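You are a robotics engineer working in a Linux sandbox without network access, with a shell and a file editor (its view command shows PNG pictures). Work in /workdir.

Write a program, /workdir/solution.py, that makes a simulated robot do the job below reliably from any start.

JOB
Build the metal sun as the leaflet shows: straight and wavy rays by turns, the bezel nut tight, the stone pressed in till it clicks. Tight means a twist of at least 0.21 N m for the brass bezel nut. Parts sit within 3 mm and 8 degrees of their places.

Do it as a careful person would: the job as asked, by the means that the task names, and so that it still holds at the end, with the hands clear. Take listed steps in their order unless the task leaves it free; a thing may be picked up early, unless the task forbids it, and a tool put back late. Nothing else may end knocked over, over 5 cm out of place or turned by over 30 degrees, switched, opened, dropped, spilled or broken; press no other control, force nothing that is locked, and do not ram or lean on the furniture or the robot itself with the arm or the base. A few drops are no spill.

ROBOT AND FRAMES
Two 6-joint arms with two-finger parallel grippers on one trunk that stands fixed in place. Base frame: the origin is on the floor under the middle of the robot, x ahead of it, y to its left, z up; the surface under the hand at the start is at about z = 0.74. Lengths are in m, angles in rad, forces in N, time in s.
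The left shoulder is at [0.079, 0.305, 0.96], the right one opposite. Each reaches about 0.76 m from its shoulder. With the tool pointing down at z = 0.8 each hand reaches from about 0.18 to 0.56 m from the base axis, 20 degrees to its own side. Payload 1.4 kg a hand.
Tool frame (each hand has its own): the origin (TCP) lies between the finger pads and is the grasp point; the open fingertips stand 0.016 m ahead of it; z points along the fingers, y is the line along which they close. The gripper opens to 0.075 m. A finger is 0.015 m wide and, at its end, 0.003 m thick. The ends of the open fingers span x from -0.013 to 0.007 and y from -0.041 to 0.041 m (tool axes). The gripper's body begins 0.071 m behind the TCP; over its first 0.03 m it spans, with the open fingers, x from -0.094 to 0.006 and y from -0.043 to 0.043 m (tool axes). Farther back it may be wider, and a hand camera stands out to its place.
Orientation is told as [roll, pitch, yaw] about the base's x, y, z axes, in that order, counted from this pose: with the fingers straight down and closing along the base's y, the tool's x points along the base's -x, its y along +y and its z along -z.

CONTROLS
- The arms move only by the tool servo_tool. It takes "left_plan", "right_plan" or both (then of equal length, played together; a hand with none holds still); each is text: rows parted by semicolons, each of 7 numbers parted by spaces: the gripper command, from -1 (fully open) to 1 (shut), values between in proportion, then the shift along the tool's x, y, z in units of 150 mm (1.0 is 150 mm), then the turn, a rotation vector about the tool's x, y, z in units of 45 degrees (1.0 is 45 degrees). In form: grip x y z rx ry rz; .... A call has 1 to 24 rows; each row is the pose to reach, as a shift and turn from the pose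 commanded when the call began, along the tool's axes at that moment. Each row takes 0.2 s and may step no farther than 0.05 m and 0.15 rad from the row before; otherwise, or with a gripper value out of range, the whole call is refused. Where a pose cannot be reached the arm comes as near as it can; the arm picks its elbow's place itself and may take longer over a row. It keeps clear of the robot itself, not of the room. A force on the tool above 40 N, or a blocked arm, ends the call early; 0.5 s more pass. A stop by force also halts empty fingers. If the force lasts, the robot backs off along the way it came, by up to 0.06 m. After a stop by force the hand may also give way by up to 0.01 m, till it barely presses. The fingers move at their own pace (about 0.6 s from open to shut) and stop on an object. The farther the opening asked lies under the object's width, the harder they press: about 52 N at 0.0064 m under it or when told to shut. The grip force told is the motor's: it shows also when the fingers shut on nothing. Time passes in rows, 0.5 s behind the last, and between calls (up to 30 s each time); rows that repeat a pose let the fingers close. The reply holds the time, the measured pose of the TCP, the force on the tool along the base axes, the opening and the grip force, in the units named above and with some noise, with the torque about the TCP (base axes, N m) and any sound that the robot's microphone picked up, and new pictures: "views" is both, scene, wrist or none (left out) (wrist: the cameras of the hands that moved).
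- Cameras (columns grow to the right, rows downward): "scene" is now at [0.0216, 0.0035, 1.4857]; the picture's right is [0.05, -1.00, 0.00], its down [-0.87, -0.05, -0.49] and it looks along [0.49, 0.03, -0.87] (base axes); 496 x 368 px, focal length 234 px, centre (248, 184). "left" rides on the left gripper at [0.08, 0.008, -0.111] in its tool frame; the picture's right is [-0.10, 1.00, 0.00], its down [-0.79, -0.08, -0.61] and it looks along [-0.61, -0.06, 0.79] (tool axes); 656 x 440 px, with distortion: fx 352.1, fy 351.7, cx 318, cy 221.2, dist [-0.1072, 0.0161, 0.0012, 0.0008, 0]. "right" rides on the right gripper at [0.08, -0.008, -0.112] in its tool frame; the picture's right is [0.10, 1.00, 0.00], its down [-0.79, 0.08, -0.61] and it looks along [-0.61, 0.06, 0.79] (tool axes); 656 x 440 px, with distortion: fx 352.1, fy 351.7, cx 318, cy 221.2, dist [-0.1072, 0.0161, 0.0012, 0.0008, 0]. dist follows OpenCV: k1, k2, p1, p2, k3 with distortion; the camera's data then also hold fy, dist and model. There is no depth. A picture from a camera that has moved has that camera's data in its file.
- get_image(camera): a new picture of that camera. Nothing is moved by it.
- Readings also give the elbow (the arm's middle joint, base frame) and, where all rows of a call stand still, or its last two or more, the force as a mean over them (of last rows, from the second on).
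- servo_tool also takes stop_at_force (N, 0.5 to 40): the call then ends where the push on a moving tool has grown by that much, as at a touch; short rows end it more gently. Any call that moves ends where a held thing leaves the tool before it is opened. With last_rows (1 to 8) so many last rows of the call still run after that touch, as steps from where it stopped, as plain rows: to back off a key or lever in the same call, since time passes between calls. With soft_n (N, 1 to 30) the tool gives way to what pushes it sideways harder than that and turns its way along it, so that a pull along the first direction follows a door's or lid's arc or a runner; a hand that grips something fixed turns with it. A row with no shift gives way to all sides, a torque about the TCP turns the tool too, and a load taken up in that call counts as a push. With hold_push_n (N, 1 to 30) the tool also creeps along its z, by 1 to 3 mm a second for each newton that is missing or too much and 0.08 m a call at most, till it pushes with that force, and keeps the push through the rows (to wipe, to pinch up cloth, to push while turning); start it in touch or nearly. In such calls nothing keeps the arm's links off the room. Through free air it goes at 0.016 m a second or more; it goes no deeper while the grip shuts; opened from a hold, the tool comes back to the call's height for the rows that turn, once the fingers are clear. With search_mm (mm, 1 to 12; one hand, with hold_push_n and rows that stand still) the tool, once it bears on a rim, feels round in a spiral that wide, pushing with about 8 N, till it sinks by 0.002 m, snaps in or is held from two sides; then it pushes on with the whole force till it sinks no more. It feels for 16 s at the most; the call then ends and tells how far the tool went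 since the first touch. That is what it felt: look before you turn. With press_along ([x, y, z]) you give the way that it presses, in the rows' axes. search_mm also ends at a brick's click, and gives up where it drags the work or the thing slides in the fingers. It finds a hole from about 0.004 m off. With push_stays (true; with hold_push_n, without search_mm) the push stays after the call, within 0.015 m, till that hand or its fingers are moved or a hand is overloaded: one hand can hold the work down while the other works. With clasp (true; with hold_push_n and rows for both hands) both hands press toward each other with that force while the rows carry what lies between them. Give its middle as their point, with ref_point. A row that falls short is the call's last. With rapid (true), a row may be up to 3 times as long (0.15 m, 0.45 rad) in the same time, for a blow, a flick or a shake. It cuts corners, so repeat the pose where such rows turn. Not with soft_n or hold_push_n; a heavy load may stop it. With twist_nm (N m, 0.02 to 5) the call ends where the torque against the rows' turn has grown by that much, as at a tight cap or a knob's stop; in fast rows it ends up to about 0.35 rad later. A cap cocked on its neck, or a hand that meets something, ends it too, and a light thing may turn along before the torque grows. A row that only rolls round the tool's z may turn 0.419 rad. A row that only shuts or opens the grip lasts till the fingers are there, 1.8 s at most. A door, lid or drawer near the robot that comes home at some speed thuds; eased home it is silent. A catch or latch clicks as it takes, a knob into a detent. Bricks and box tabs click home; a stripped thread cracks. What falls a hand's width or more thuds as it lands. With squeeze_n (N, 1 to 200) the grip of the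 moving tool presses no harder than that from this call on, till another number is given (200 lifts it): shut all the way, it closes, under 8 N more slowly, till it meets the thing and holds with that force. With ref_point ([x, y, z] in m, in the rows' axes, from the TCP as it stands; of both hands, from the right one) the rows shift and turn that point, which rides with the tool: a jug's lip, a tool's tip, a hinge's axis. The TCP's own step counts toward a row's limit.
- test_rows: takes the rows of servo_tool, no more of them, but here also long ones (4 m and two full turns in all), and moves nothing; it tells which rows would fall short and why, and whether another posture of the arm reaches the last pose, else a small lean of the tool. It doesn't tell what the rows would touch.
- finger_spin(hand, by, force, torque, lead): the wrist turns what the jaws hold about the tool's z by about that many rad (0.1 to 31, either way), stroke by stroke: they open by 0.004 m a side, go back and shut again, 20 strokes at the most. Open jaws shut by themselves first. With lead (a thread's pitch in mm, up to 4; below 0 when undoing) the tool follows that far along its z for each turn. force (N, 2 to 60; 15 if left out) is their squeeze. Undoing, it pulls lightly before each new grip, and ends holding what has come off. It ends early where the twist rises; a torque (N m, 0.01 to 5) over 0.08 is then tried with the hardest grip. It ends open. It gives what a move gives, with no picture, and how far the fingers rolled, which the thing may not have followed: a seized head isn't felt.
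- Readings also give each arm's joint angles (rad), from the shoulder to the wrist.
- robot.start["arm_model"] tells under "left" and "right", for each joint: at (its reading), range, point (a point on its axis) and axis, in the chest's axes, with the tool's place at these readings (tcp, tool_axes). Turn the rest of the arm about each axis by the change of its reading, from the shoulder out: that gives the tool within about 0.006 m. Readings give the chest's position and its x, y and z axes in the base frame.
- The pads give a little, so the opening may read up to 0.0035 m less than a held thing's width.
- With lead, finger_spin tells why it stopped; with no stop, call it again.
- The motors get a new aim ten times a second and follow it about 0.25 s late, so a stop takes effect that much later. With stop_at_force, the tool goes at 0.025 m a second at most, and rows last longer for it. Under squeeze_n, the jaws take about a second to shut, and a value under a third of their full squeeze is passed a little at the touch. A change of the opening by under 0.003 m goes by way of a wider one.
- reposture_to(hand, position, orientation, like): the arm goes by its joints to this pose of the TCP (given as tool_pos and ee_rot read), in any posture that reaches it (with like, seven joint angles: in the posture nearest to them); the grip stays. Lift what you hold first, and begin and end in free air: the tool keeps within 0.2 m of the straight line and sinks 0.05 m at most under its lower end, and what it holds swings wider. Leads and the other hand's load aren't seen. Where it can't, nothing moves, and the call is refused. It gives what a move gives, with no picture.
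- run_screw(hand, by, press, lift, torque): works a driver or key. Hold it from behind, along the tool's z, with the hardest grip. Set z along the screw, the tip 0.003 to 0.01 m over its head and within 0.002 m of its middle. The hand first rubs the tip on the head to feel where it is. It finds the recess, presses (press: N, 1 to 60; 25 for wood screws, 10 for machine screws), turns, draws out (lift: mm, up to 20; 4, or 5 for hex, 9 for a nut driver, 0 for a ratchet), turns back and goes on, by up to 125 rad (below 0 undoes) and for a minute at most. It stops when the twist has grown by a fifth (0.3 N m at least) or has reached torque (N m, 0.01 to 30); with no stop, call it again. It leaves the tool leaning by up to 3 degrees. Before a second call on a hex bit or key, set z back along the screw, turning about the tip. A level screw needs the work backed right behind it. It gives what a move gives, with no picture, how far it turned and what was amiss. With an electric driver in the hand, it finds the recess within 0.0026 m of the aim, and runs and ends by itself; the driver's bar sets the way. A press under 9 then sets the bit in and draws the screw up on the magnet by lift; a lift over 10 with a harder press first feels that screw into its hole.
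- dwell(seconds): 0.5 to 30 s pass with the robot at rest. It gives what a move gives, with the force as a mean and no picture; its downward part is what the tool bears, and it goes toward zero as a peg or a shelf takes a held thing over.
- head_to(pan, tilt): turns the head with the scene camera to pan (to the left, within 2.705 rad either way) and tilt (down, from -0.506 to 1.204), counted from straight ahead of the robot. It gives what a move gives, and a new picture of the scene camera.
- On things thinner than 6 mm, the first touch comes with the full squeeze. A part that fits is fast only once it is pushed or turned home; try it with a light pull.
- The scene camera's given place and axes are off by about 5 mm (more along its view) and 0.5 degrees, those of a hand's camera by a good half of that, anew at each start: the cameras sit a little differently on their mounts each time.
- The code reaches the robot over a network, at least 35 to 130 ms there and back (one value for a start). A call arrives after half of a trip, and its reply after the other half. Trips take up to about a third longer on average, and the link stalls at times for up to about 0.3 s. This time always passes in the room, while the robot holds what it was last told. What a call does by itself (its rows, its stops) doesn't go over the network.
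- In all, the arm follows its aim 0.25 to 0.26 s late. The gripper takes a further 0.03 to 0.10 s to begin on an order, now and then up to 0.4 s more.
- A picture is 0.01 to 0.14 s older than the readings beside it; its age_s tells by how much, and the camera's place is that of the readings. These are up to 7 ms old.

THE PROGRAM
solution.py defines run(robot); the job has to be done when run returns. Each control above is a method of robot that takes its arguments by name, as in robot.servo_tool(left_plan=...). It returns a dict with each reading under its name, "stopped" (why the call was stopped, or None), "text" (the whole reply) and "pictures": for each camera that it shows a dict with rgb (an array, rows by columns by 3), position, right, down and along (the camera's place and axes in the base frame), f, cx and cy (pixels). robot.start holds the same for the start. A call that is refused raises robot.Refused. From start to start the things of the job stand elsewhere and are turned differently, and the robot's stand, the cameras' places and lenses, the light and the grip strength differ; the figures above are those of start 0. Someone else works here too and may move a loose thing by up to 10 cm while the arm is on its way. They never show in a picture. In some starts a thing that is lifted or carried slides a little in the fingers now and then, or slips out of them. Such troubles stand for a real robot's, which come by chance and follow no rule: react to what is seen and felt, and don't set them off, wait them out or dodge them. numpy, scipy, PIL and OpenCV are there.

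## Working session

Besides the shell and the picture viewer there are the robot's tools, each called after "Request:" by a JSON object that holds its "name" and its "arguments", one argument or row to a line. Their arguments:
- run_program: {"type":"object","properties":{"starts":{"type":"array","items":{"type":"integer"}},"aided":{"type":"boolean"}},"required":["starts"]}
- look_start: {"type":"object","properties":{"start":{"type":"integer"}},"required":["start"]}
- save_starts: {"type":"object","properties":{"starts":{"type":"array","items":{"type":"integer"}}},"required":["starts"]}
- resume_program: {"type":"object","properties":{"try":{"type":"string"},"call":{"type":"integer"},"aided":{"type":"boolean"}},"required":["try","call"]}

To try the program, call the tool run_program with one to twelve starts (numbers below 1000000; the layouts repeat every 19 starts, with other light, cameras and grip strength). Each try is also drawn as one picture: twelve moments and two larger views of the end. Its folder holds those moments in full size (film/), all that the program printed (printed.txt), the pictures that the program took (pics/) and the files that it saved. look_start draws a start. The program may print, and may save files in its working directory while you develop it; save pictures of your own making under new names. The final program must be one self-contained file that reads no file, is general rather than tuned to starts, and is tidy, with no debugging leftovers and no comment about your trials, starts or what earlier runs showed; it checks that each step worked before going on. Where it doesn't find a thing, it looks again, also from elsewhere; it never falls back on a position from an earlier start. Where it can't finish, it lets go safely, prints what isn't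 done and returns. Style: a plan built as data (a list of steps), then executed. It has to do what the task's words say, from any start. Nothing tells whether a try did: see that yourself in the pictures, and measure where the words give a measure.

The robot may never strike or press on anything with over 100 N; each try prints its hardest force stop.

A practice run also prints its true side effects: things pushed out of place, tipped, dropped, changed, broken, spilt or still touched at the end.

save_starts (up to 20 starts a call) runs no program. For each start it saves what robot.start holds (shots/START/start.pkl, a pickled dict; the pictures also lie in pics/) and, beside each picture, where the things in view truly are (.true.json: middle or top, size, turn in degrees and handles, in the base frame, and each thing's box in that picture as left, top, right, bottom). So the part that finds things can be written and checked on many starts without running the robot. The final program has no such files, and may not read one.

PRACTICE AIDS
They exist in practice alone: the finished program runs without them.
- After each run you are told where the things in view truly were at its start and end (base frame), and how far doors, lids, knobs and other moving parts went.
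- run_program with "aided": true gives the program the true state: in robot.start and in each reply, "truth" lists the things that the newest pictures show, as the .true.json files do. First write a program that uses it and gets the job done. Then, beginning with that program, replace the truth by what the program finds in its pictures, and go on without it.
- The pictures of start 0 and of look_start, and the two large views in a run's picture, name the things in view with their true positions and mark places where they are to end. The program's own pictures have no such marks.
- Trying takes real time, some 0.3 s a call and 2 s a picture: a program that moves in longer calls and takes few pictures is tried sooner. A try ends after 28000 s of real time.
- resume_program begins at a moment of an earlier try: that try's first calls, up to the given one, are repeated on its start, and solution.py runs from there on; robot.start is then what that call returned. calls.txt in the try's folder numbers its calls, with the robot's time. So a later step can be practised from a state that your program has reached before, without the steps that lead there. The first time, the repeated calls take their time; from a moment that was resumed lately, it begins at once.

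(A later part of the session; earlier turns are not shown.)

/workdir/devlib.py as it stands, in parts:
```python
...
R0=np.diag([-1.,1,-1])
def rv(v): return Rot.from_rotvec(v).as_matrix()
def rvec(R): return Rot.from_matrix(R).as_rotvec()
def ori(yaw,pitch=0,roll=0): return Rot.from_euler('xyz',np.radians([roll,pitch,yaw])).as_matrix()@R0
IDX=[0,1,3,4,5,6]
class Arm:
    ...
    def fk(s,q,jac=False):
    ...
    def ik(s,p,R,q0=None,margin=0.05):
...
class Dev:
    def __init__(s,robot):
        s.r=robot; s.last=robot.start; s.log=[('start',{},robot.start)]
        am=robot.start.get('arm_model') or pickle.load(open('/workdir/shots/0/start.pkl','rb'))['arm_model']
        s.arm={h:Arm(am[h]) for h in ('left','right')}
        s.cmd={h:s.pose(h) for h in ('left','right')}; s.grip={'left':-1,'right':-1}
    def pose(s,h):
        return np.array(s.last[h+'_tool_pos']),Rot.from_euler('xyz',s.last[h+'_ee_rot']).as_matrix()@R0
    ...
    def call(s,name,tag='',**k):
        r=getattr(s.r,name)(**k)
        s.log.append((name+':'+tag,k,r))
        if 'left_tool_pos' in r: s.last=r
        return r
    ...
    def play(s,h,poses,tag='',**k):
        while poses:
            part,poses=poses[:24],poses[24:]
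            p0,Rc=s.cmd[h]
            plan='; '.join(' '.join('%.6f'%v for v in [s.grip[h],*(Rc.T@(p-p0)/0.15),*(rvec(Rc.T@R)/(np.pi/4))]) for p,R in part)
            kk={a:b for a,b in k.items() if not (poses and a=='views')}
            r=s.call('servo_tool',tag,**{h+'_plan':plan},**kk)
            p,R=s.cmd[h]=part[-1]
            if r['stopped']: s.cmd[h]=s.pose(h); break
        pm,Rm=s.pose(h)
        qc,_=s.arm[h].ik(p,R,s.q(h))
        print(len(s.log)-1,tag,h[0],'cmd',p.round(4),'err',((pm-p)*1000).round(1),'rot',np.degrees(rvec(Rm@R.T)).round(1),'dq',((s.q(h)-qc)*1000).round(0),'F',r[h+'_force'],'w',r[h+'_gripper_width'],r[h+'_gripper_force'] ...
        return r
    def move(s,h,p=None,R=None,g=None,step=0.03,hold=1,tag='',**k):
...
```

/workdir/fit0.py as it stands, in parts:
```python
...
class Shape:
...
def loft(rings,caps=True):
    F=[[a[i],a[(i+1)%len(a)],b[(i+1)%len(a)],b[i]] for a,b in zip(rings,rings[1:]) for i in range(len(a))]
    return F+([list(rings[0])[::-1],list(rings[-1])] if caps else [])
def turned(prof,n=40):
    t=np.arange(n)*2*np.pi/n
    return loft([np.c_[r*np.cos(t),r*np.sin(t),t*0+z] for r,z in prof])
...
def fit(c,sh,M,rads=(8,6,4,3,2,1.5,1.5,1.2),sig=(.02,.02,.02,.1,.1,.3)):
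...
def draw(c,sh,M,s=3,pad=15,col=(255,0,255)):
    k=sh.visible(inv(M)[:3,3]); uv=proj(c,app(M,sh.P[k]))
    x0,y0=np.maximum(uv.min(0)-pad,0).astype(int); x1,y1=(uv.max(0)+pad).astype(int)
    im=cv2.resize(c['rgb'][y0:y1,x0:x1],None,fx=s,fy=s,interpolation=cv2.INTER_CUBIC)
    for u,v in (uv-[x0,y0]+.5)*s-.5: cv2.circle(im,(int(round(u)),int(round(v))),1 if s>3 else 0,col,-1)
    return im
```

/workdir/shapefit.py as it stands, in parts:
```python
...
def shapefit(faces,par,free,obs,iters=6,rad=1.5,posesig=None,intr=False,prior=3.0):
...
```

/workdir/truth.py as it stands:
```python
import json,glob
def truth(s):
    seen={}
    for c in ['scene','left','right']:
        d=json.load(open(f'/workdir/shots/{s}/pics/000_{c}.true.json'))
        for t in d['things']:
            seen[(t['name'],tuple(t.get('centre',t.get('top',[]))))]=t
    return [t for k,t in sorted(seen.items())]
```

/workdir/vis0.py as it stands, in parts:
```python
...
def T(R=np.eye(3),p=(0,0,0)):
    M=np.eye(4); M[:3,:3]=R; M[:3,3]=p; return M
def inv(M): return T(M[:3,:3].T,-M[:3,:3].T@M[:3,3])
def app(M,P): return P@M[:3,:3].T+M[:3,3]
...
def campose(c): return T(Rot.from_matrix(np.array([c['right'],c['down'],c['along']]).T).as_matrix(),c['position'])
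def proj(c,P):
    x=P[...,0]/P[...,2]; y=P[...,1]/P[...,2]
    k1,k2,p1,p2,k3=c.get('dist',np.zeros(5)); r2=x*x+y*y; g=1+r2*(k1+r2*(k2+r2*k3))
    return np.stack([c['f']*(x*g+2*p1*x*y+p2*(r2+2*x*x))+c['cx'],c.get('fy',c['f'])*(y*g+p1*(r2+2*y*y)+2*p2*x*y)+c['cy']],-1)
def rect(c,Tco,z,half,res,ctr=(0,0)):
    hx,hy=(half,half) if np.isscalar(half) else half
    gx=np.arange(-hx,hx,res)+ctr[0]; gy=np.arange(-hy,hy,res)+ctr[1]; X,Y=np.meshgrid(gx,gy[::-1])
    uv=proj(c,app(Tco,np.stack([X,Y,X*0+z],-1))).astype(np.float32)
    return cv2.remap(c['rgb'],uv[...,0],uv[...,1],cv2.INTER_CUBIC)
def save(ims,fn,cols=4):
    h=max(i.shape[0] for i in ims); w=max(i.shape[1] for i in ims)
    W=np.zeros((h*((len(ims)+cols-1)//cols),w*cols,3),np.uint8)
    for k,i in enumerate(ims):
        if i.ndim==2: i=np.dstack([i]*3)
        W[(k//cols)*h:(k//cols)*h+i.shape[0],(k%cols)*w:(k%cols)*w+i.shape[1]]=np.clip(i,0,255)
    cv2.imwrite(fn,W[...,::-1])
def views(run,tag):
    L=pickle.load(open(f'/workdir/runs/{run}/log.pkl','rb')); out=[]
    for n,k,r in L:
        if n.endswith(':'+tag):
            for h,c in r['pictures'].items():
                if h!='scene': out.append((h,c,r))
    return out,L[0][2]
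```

View /workdir/v/a.png

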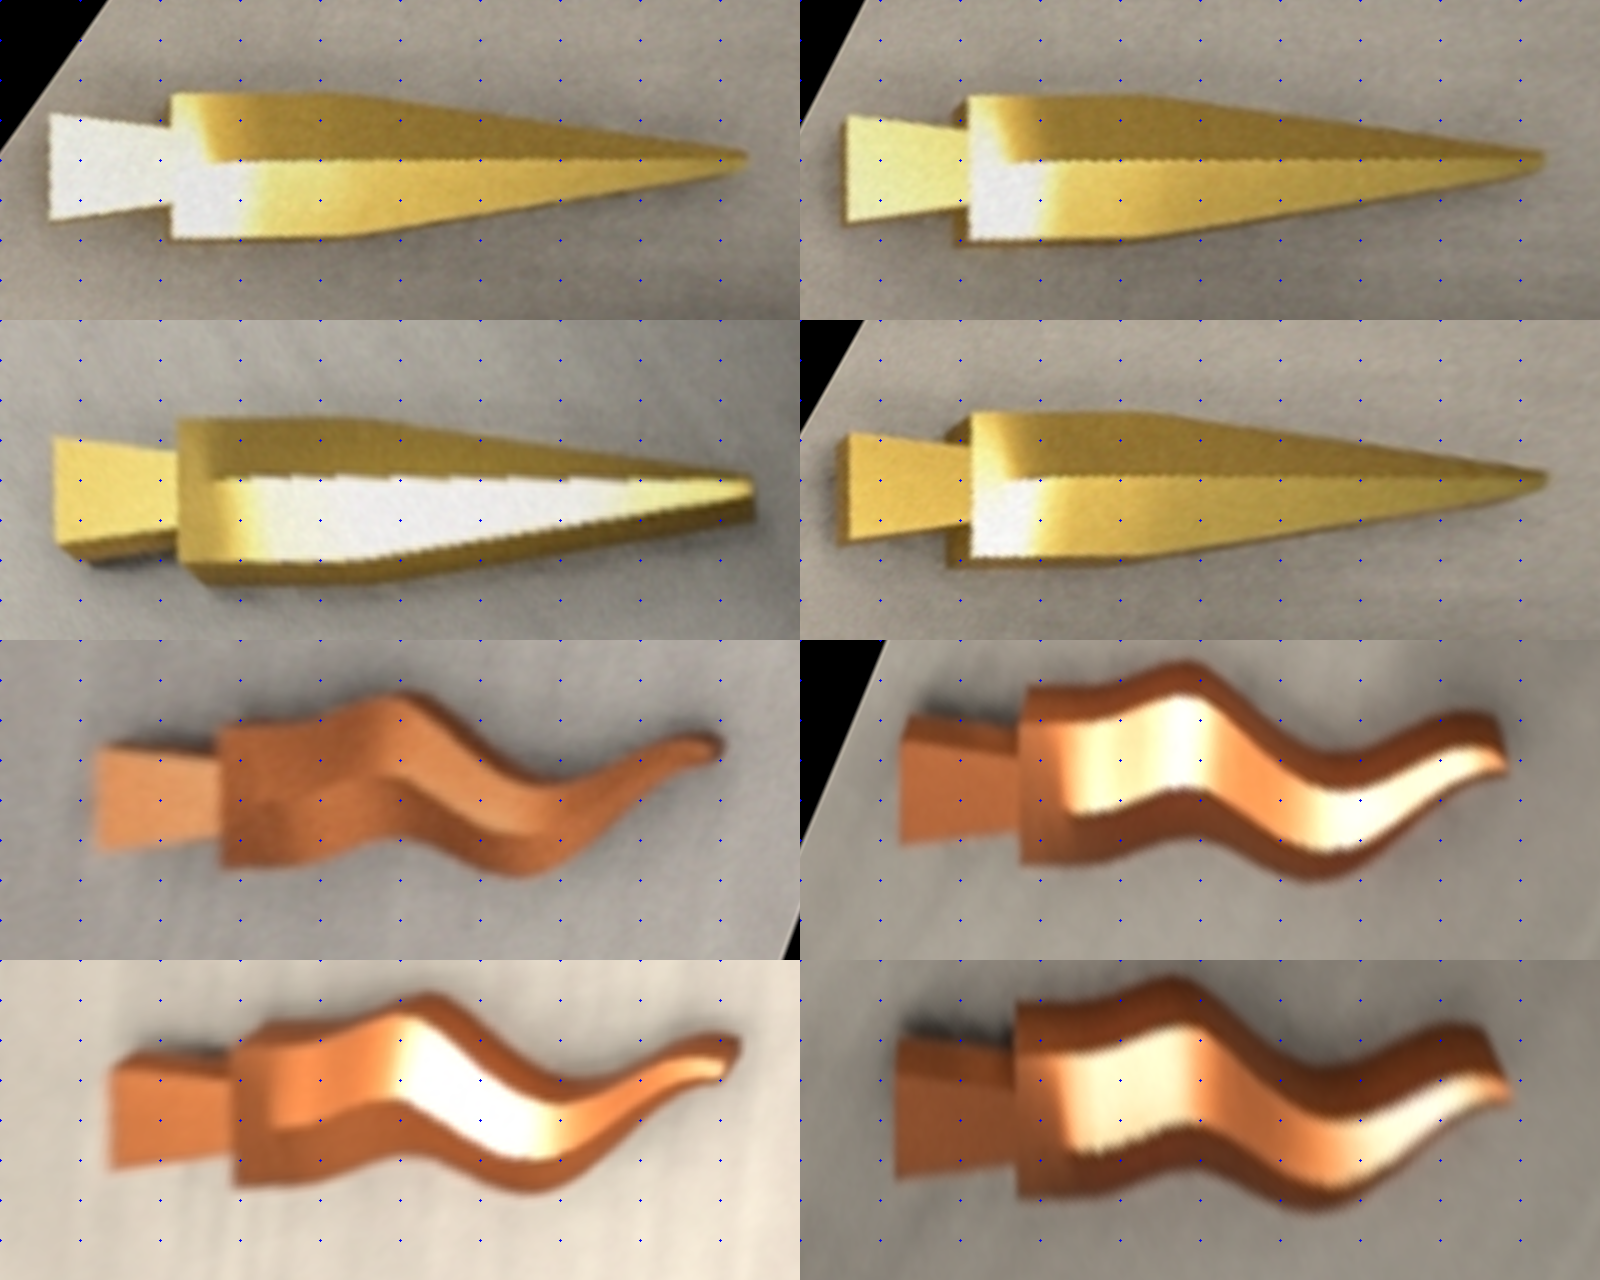

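```bash
cd /workdir; cat >> fit0.py <<'E'
XS=(0,3,8,12,16,19,22,25,29,33,36,39,42,46,51,55,58,62)
def ray_faces(L=72,tl=15.2,ti=6.5,to=4.5,t0=2,t1=8,w=9,wt=1,xk=22,h=8,ht=8,r1=10.5,r2=10.5,rt=8.5,x1=3,x2=8,**cs):
    xs=np.array(XS if cs else (0,x1,x2,xk,72.),float); xs[-1]=L
    cy=[cs.get('c%d'%x,0) for x in XS] if cs else xs*0
    rings=[]
    for x,c in zip(xs,cy):
        hw=np.interp(x,[xk,L],[w,wt]); hs=np.interp(x,[xk,L],[h,ht]); r=np.interp(x,[x1,x2,xk,L],[h,r1,r2,rt])
        rings.append([(x,c+hw,0),(x,c+hw,hs),(x,c,r),(x,c-hw,hs),(x,c-hw,0)])
    tab=[[(x,u,t0),(x,u,t1),(x,-u,t1),(x,-u,t0)] for x,u in ((-tl,ti),(0,to))]
    return loft(tab)[:-1]+loft(rings)
E
cat > f5.py <<'E'
from shapefit import *
ims=[]
for name in ['straight','wavy']:
    obs=pickle.load(open(name+'_obs.pkl','rb'))
    obs=[o for o in obs if np.linalg.norm(inv(o['M'])[:3,3])<0.26][:50]
    par=dict(L=72,tl=15.2,ti=6.5,to=4.5,t0=2,t1=8,w=9,wt=1,xk=22,h=8,ht=8,r1=10.5,r2=10.5,rt=8.5)
    off=[-.0285,0,0]
    if name=='wavy':
        c=[0,0,0,.75,2.2,3.4,4,3.2,.3,-2.5,-4,-4.5,-3.8,-1.5,1.8,4.3,5.2,4.5]
        par.update(L=62,**{'c%d'%x:v for x,v in zip(XS,c)}); off=[-.0232,-.0015,0]
    sh=Shape(ray_faces(**par)); S=(.004,.004,1e-5,1e-4,1e-4,.05)
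    for o in obs: o['M'],o['score'],_=fit(o['c'],sh,o['M']@T(p=off),(5,4,3,2,1.5),S)
    free=[k for k in par if k not in ('c0','c3','xk')]
    par=shapefit(ray_faces,par,free,obs,8,1.5,S,prior=10)
    sh=Shape(ray_faces(**par))
    ims+=[draw(o['c'],sh,o['M'],5) for o in obs[2:20:6]]
save(ims,'v/a.png',3)
ims=[]
for tag,name,half in (('nut','nut',.035),('stone','stone',.035),('plate','plate',.065)):
  for run in ['004_start0','004_start2']:
    V,s=views(run,tag); t=[t for t in s['truth'] if name in t['name']][0]
    for h,c,r in V[:3]:
        uv=proj(c,app(inv(campose(c)),np.array(t['centre']))); w=int(half*2300)
        ims.append(cv2.resize(cv2.getRectSubPix(c['rgb'],(2*w,2*w),tuple(uv)),(330,330),interpolation=cv2.INTER_CUBIC))
save(ims,'v/b.png',6)
E
time python3 f5.py
```

```text
6865 0.169 {'L': 71.71, 'tl': 15.29, 'ti': 6.66, 'to': 4.72, 't0': 2.69, 't1': 7.6, 'w': 9.0, 'wt': 1.28, 'h': 7.54, 'ht': 7.44, 'r1': 10.43, 'r2': 10.47, 'rt': 8.35} []
6062 0.188 {'L': 61.59, 'tl': 15.21, 'ti': 6.55, 'to': 4.64, 't0': 2.49, 't1': 7.59, 'w': 8.96, 'wt': 1.29, 'h': 7.51, 'ht': 7.42, 'r1': 10.45, 'r2': 10.55, 'rt': 8.21, 'c8': 0.01, 'c12': 0.68, 'c16': 2.27, 'c19': 3.29, 'c22': 3.53, 'c25': 2.51, 'c29': -0.3, 'c33': -2.96, 'c36': -4.28, 'c39': -4.78, 'c42': -4.32, 'c46': -2.36, 'c51': 1.18, 'c55': 3.56, 'c58': 4.55, 'c62': 4.45} []
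real	0m5.390s
user	0m5.203s
sys	0m0.264s
```

View /workdir/v/a.png

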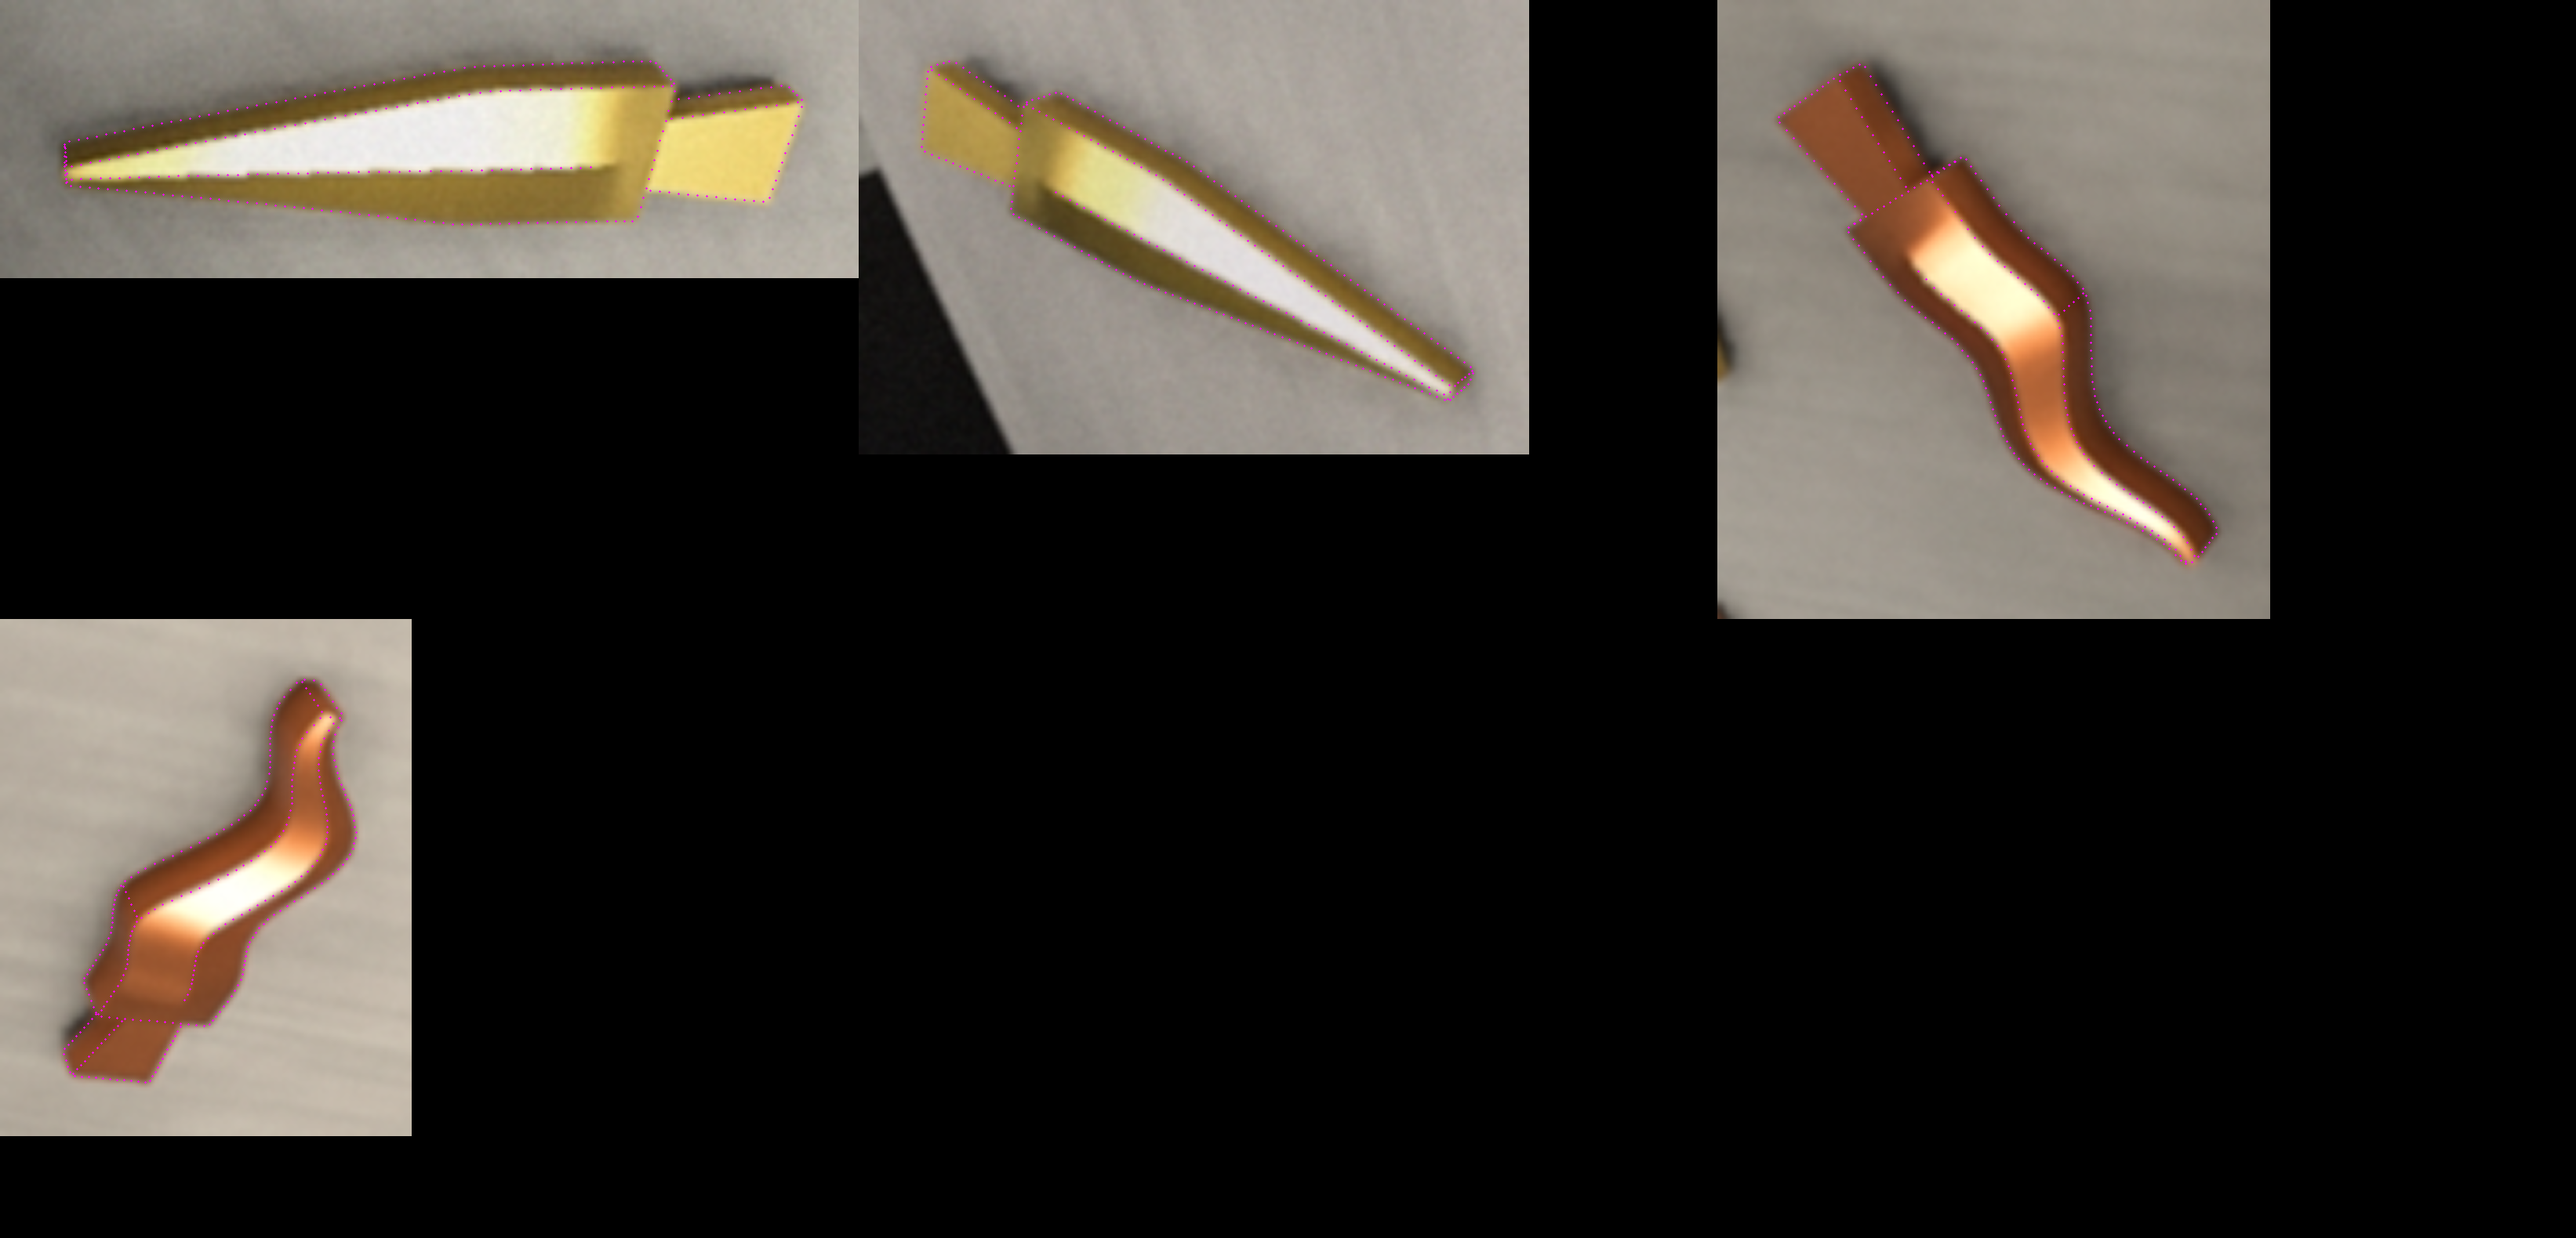

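View /workdir/v/b.png

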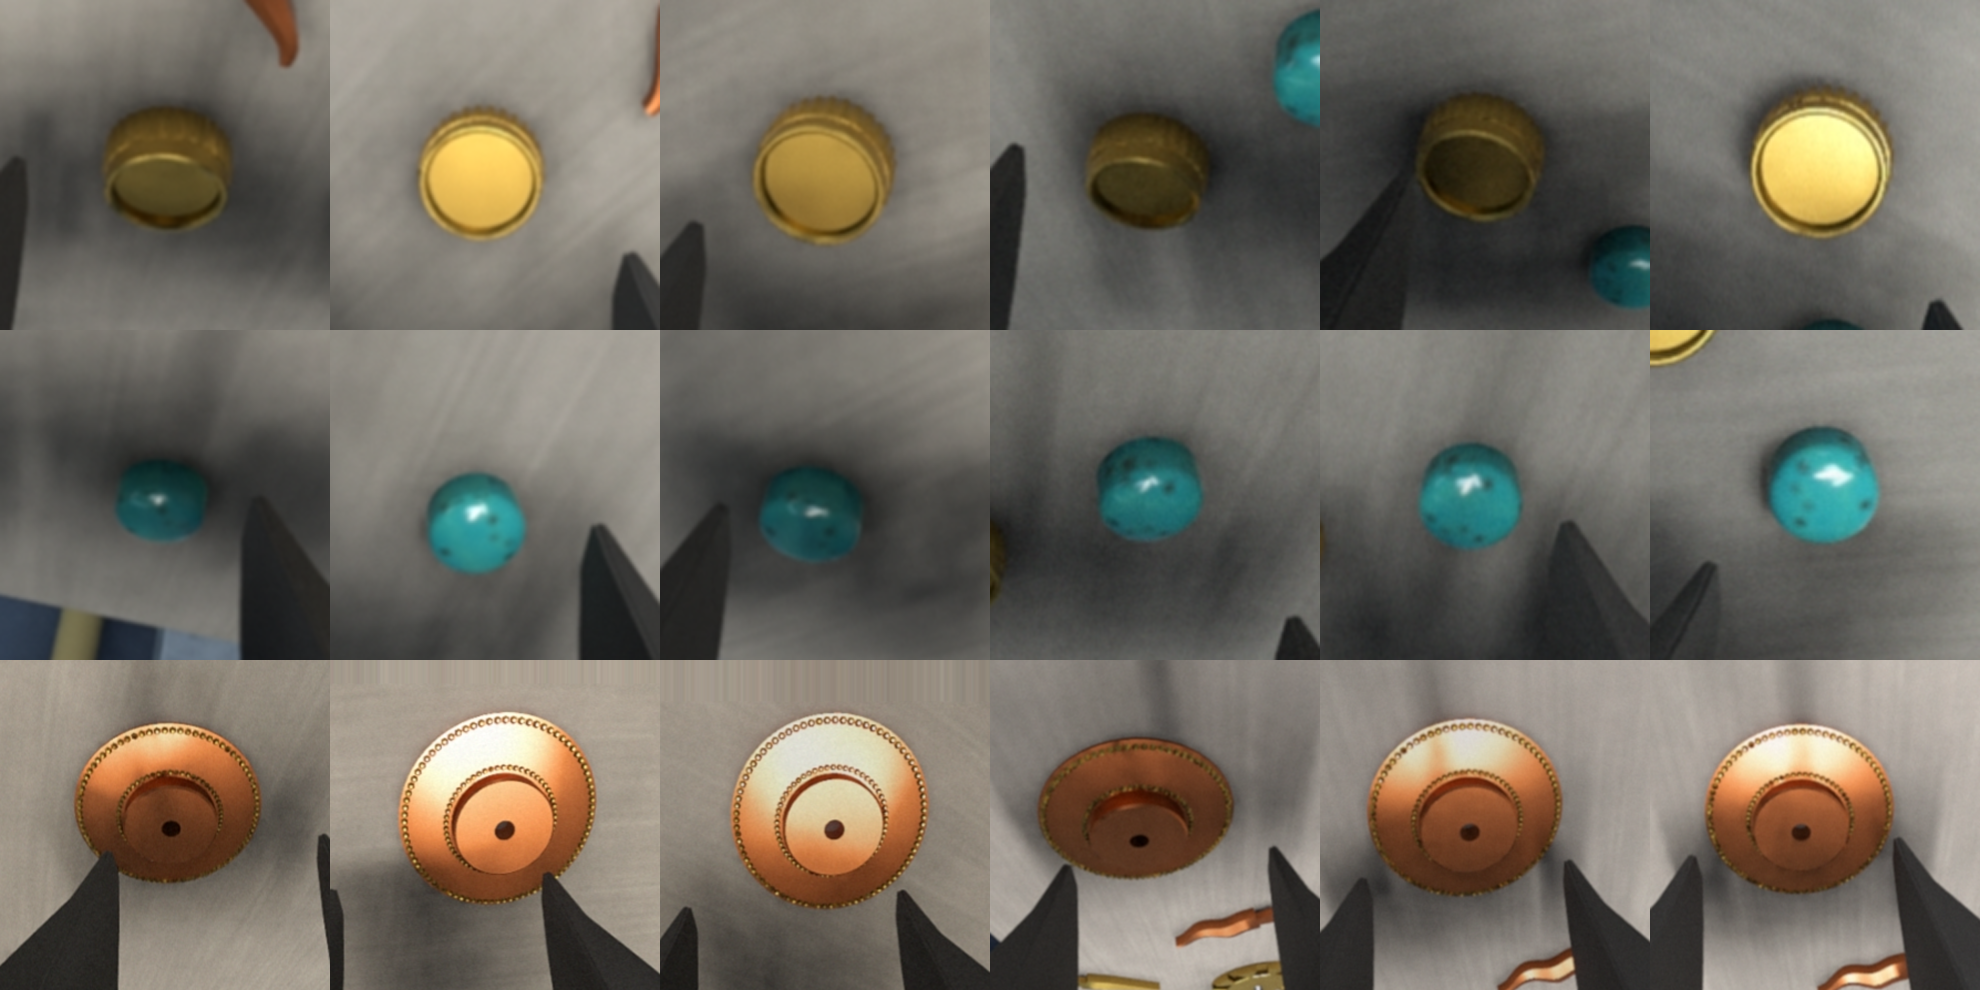

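```bash
cd /workdir
cat > f6.py <<'E'
from shapefit import *
from devlib import Arm,IDX,R0
from scipy.optimize import least_squares
res=pickle.load(open('hubfits.pkl','rb'))
MOUNT={'right':T(rv([-0.534,-0.484,1.4155]),[0.0803,-0.0077,-0.1113]),'left':T(rv([-0.496,-0.547,1.602]),[0.0803,0.0077,-0.1113])}
def tool(r,h): return T(Rot.from_euler('xyz',r[h+'_ee_rot']).as_matrix()@R0,r[h+'_tool_pos'])
def dif(A,B):
    D=inv(A)@B; return np.r_[D[:3,3]*1000,np.degrees(rvec(D[:3,:3]))]
def camof(A,h,r,x):
    q=np.array(r[h+'_joint angles'])[IDX]; a=A.fk(q+x[:6]); b=A.fk(q); t=tool(r,h)
    return T(a[1]@b[1].T@t[:3,:3],t[:3,3]+a[0]-b[0])@T(rv(x[9:12]),x[6:9])@MOUNT[h]
def nut_faces(R=15.8,hk=10.5,rb=15,H=16,ri=13.2,zf=12): return turned([(R,0),(R,hk),(rb,hk),(rb,H),(ri,H),(ri,zf)])
def stone_faces(R=13,h=10,r1=11,h1=12.5,r2=6,h2=14.4): return turned([(R,0),(R,h),(r1,h1),(r2,h2),(.5,15)])
def plate_faces(R=45,h=2,rb=21.5,hb=5,H=13.5,rh=4.4): return turned([(R,0),(R,h),(rb,hb),(rb,H),(rh,H),(rh,0)],48)[:-1]
if __name__=='__main__':
  X={}
  for run in ['004_start0','004_start2']:
    for h in ['left','right']:
        O=[o for o in res if o['run']==run and o['h']==h]; A=Arm(O[0]['start']['arm_model'][h])
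        f=lambda x:np.r_[np.ravel([dif(o['To'],camof(A,h,o['r'],x)@o['M'])/[1,1,1,.3,.3,.3] for o in O]),x/np.r_[[.01]*3,[.05]*3,[.003]*3,[.005]*3]]
        X[run,h]=A,least_squares(f,np.zeros(12),x_scale=.01).x; print(run,h,(X[run,h][1]*1e3).round(1))
  ims=[]
  for tag,fn in (('nut',nut_faces),('stone',stone_faces),('plate',plate_faces)):
    par=dict(zip(fn.__code__.co_varnames,fn.__defaults__)); sh=Shape(fn(**par)); obs=[]
    for run in ['004_start0','004_start2']:
        V,s=views(run,tag); t=[t for t in s['truth'] if tag in t['name']][0]
        for h,c,r in V:
            M=inv(camof(*X[run,h][:1],h,r,X[run,h][1]))@T(p=[*t['centre'][:2],.74])
            M,sc,_=max((fit(c,sh,M@T(p=[a,b,0]),(5,4,3,2,1.5),(.004,.004,.001,.003,.003,1e-5)) for a in (-.002,0,.002) for b in (-.002,0,.002)),key=lambda f:f[1])
            obs.append(dict(c=c,M=M))
    par=shapefit(fn,par,[k for k in par if k!='R'],obs,8,1.5,(.004,.004,.0005,.001,.001,1e-5),prior=10)
    sh=Shape(fn(**par)); ims+=[draw(o['c'],sh,o['M'],2 if tag=='plate' else 4,6) for o in obs[0:8:2]]
  save(ims,'v/a.png',4)
E
time python3 f6.py
```

```text
004_start0 left [ 7.7  9.6 -5.2  2.  36.9  3.4 -2.9  0.2  5.4  3.8  3.2 -0. ]
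004_start0 right [-13.4  35.8 -38.3  50.8  29.8 -11.2  -0.3   2.6  -3.5  -4.5  -2.2  -0.5]
004_start2 left [  6.1  -8.3  26.3 -43.   -5.  -63.1   2.9   1.8   1.4  -8.   -4.8   0.4]
004_start2 right [  4.5   0.3  14.2 -20.4  10.2 -36.9   0.9   1.   -0.3   3.6  -5.3  -0.6]
1031 0.369 {'hk': 10.55, 'rb': 14.78, 'H': 16.19, 'ri': 13.05, 'zf': 12.34} []
388 0.378 {'h': 9.52, 'r1': 10.39, 'h1': 11.81, 'r2': 6.0, 'h2': 14.4} []
4152 0.309 {'h': 1.49, 'rb': 21.09, 'hb': 2.57, 'H': 13.0, 'rh': 4.22} []
real	0m11.053s
user	0m14.342s
sys	0m0.363s
```

View /workdir/v/a.png

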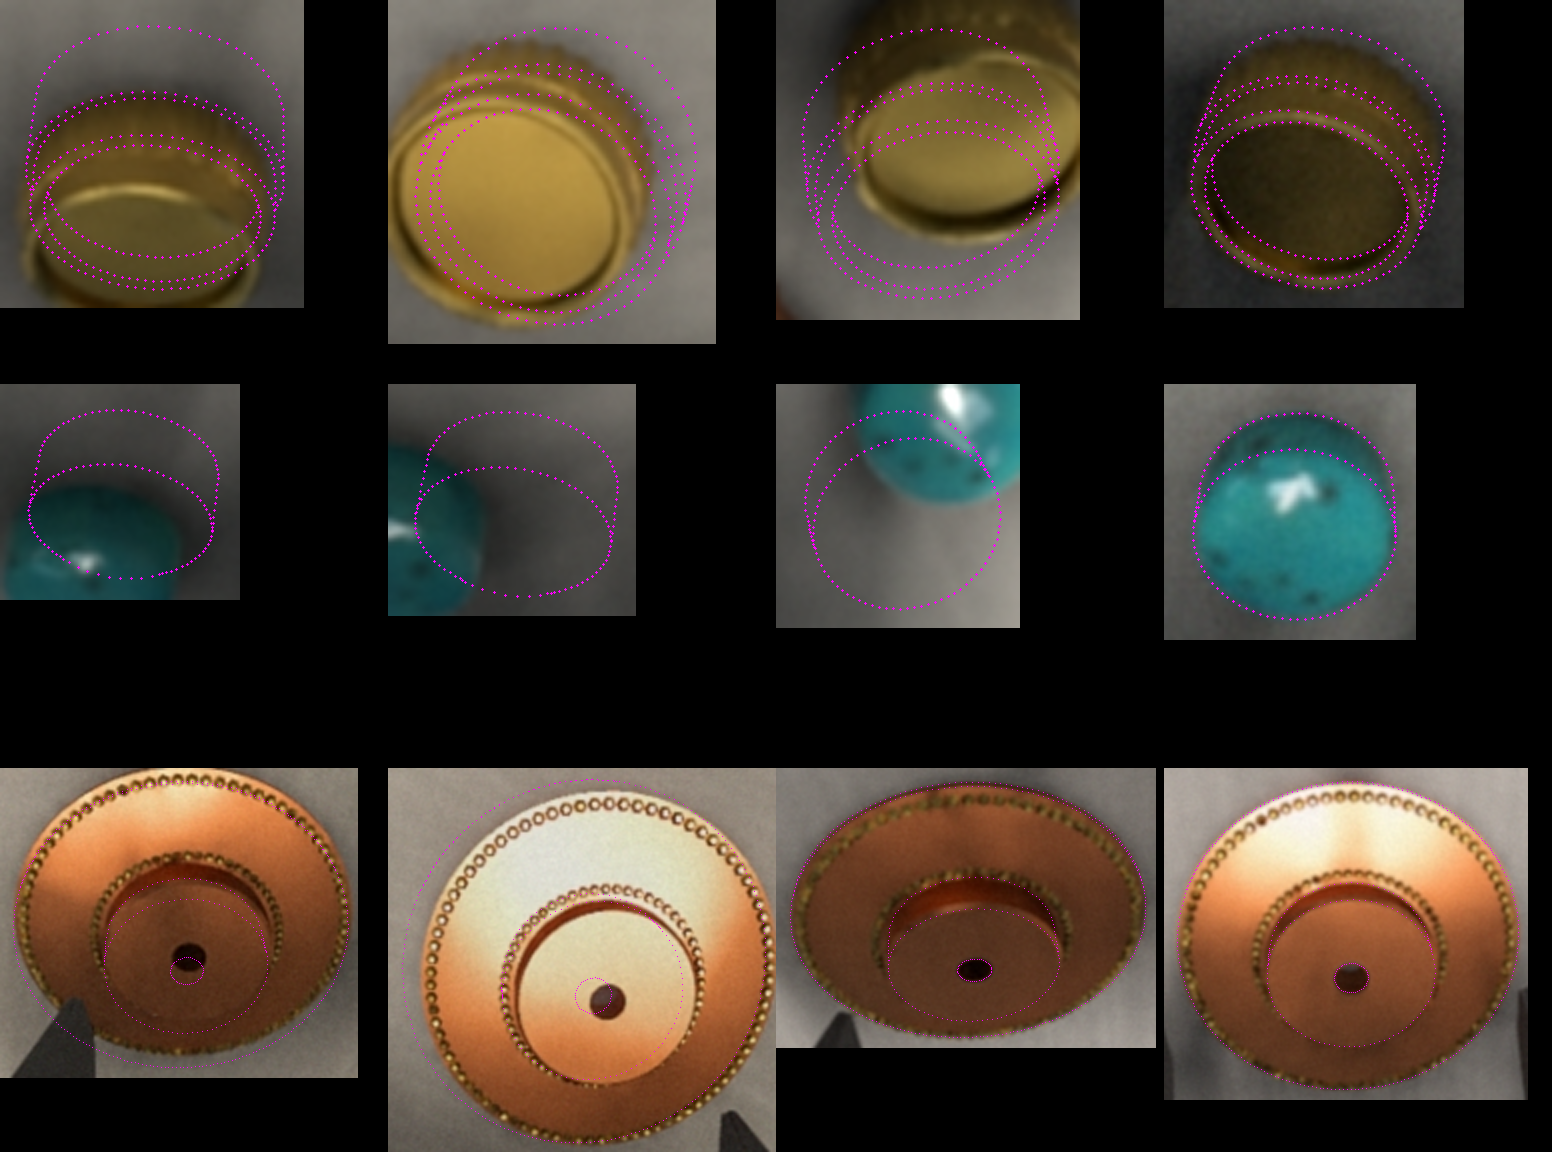

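```bash
cd /workdir; cat > f7.py <<'E'
from fit0 import *
from truth import truth
ims=[]
for s in range(19):
    r=pickle.load(open(f'shots/{s}/start.pkl','rb'))
    line=''
    for h in ['scene','left','right']:
        c=r['pictures'][h]
        im=rect(c,inv(campose(c)),0.745,(0.12,0.3),0.004,(0.5,0.05 if h=='scene' else (.3 if h=='left' else -.25))).reshape(-1,3).astype(float)
        im=im[(im.min(1)>70)]; w=np.median(im/im.mean(1,keepdims=True),0)
        f=cv2.GaussianBlur(c['rgb'].astype(np.float32),(0,0),.8)
        line+=f' {h[0]} {w.round(2)} L{np.median(im):.0f} max{np.percentile(c["rgb"].min(2),99.95):.0f} '
    print(s,line)
    c=r['pictures']['scene']
    if s in (1,3,5,8,12,13,14,16,17): ims.append(np.rot90(rect(c,inv(campose(c)),0.745,(0.42,0.65),0.0025,(0.55,0.08))))
save(ims,'v/a.png',3)
E
python3 f7.py
```

```text
0  s [1.07 1.01 0.92] L173 max255  l [1.07 1.01 0.92] L146 max212  r [1.05 1.01 0.94] L165 max253 
1  s [1.06 1.01 0.92] L178 max254  l [1.08 1.01 0.92] L174 max219  r [1.02 1.01 0.97] L134 max209 
2  s [1.03 1.01 0.96] L159 max255  l [1.05 1.   0.95] L148 max205  r [1.02 1.01 0.97] L133 max236 
3  s [1.03 1.01 0.97] L162 max255  l [1.03 1.01 0.95] L172 max254  r [1.06 1.   0.94] L165 max255 
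4  s [1.09 1.   0.91] L189 max248  l [1.03 1.01 0.97] L190 max252  r [1.08 1.01 0.92] L171 max254 
5  s [1.05 1.   0.95] L168 max255  l [1.07 1.   0.93] L187 max238  r [1.   1.01 0.99] L140 max238 
6  s [0.98 1.02 1.01] L158 max255  l [1.04 1.   0.96] L173 max238  r [1.02 0.99 0.99] L174 max255 
7  s [1.05 1.01 0.94] L175 max255  l [1.03 1.01 0.97] L179 max229  r [1.04 1.01 0.95] L163 max255 
8  s [1.01 1.01 0.99] L173 max252  l [1.   1.01 0.99] L197 max254  r [1. 1. 1.] L183 max248 
9  s [1.08 0.99 0.92] L176 max255  l [1.05 1.   0.95] L192 max250  r [1.04 1.01 0.95] L165 max251 
10  s [1.06 1.01 0.94] L157 max214  l [1.04 1.   0.95] L176 max249  r [1.03 1.01 0.96] L163 max226 
11  s [1.09 1.   0.91] L167 max255  l [1.04 1.   0.95] L182 max249  r [1.   1.01 0.99] L150 max245 
12  s [1.08 1.   0.92] L165 max255  l [1.03 1.02 0.95] L187 max254  r [1.01 1.   0.99] L152 max236 
13  s [1.01 1.   0.99] L182 max255  l [1.04 1.   0.95] L199 max255  r [1.04 1.   0.96] L162 max231 
14  s [1.05 1.01 0.95] L188 max255  l [1.06 1.01 0.94] L232 max255  r [1.14 0.98 0.88] L165 max225 
15  s [1.07 1.   0.93] L158 max225  l [1.02 1.01 0.98] L183 max249  r [1.04 1.01 0.95] L166 max247 
16  s [1.04 1.01 0.95] L155 max255  l [1.04 1.01 0.95] L161 max229  r [1.02 1.01 0.97] L150 max255 
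17  s [1.04 1.   0.96] L172 max255  l [1.03 1.01 0.96] L186 max249  r [1.03 1.01 0.96] L179 max255 
18  s [1.02 1.01 0.97] L187 max255  l [1.05 1.01 0.94] L195 max252  r [1.05 1.01 0.94] L175 max251 
```

View /workdir/v/a.png

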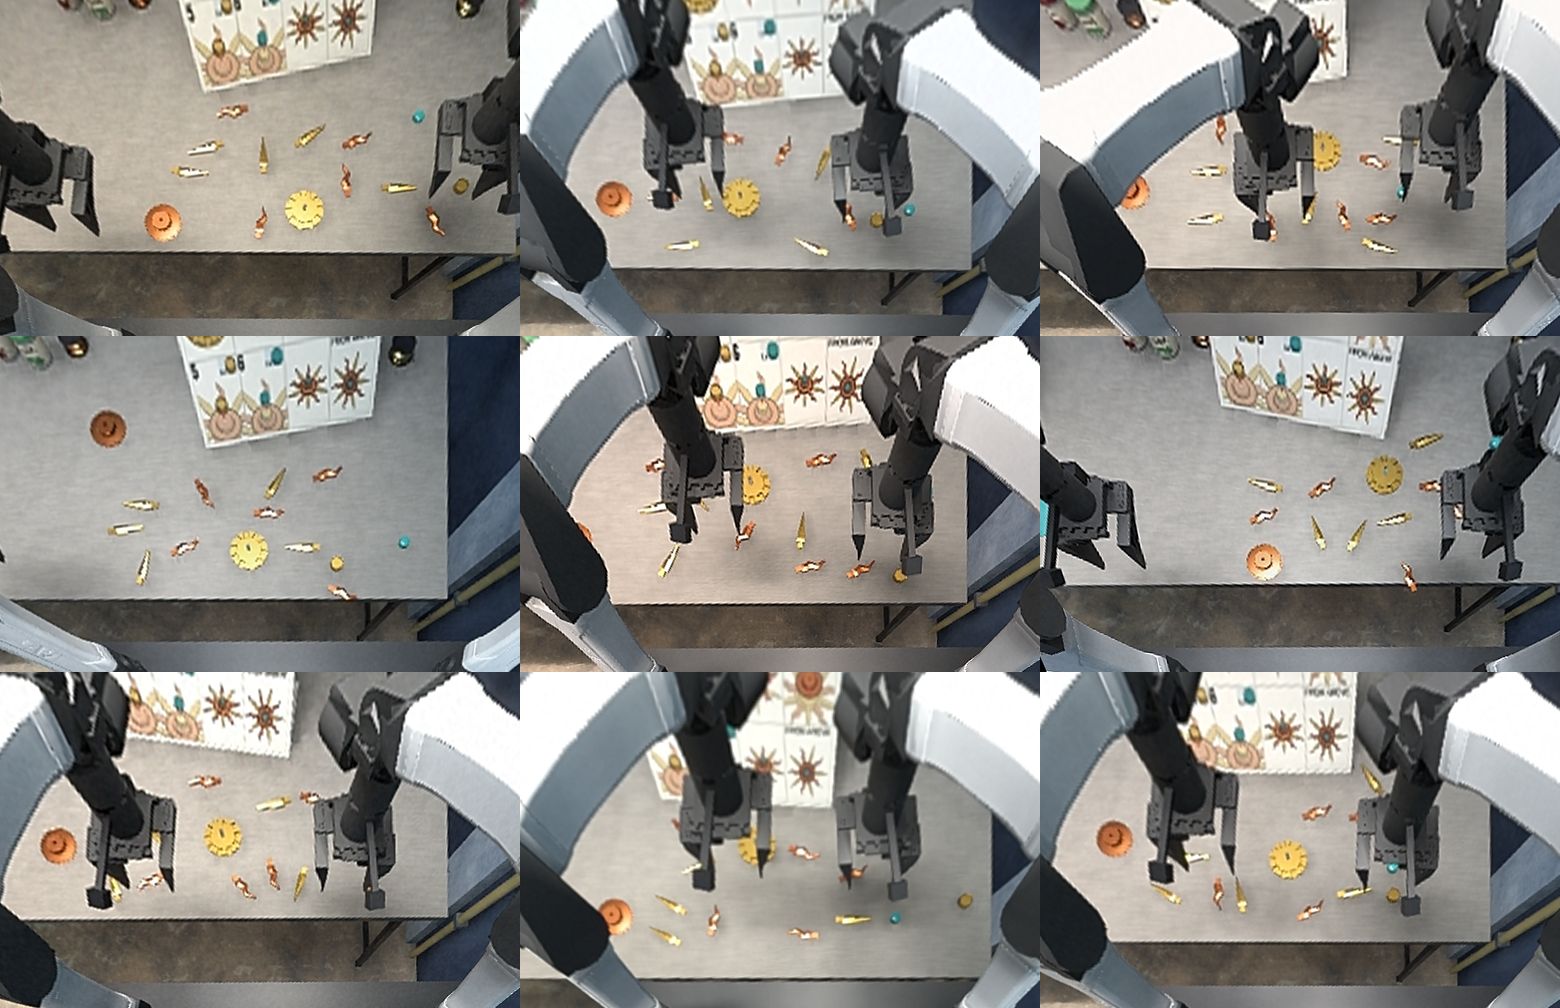

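```bash
cd /workdir; sed -i "s/^        print(len(s.log)-1,tag,h\[0\]/        s.p(len(s.log)-1,tag,h[0]/; s/^    def save(s): .*/    def p(s,*a): print(*a,file=s.f,flush=True)\n&/; s/s.r=robot; s.last/s.f=open('dbg.txt','w'); s.r=robot; s.last/" devlib.py
cat > e4.py <<'E'
def run(robot):
    d=Dev(robot); rng=np.random.default_rng(0)
    try:
        d.move('left',[0.33,0.3,0.9],ori(0)); d.move('right',[0.33,-0.3,0.9],ori(0))
        for g in (-1,-.5,0,.5,1,-1):
            d.grip={'left':g,'right':g}
            d.call('servo_tool','fing',left_plan=f'{g} 0 0 0 0 0 0',right_plan=f'{g} 0 0 0 0 0 0',views='wrist')
        h='left'; A=d.arm[h]
        DB=np.array([5,15,12,14,10,7])*1e-3
        def err(q):
            p,R=A.fk(q); pm,Rm=d.pose(h); return np.r_[(pm-p)*1000,(d.q(h)-q)*1000]
        for name in ['appr','appr_slow','dither2','dither4','dither4b']:
            E=[]
            for k in range(8):
                q,_=A.ik(np.array([0.38,0.05,0.85])+rng.uniform(-.003,.003,3),ori(-20))
                d.play(h,[A.fk(q+rng.uniform(-.02,.02,6))]) if k or name!='appr' else d.move(h,*A.fk(q))
                s=np.array([1,-1,1,-1,1,1])
                if name=='appr': seq=[3*s,3*s,2*s,1*s,0*s]
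                if name=='appr_slow': seq=[3*s,3*s]+[f*s for f in np.linspace(2.7,0,10)]
                if name=='dither2': seq=[a*(-1)**i*s for i,a in enumerate(np.linspace(2.2,0.6,14))]+[0*s]
                if name=='dither4': seq=[a*(-1)**(i//2)*s for i,a in enumerate(np.linspace(1.8,0.7,20))]+[0*s]
                if name=='dither4b': seq=[a*(-1)**(i//2)*s for i,a in enumerate(np.linspace(1.8,0.7,10))]+[0*s]
                d.play(h,[A.fk(q+DB*f) for f in seq])
                E.append(err(q))
            print(name,'mean',np.mean(E,0).round(1),'sd',np.std(E,0).round(2))
        d.move('left',[0.36,0.10,0.93],ori(-90,-50),g=0)
        for yaw in (0,90):
            d.move('right',[0.36,-0.03,0.90],ori(yaw),g=0)
            d.call('get_image','other',camera='left')
    finally: d.save()
E
cat devlib.py e4.py > solution.py
```

```text
(no output)
```

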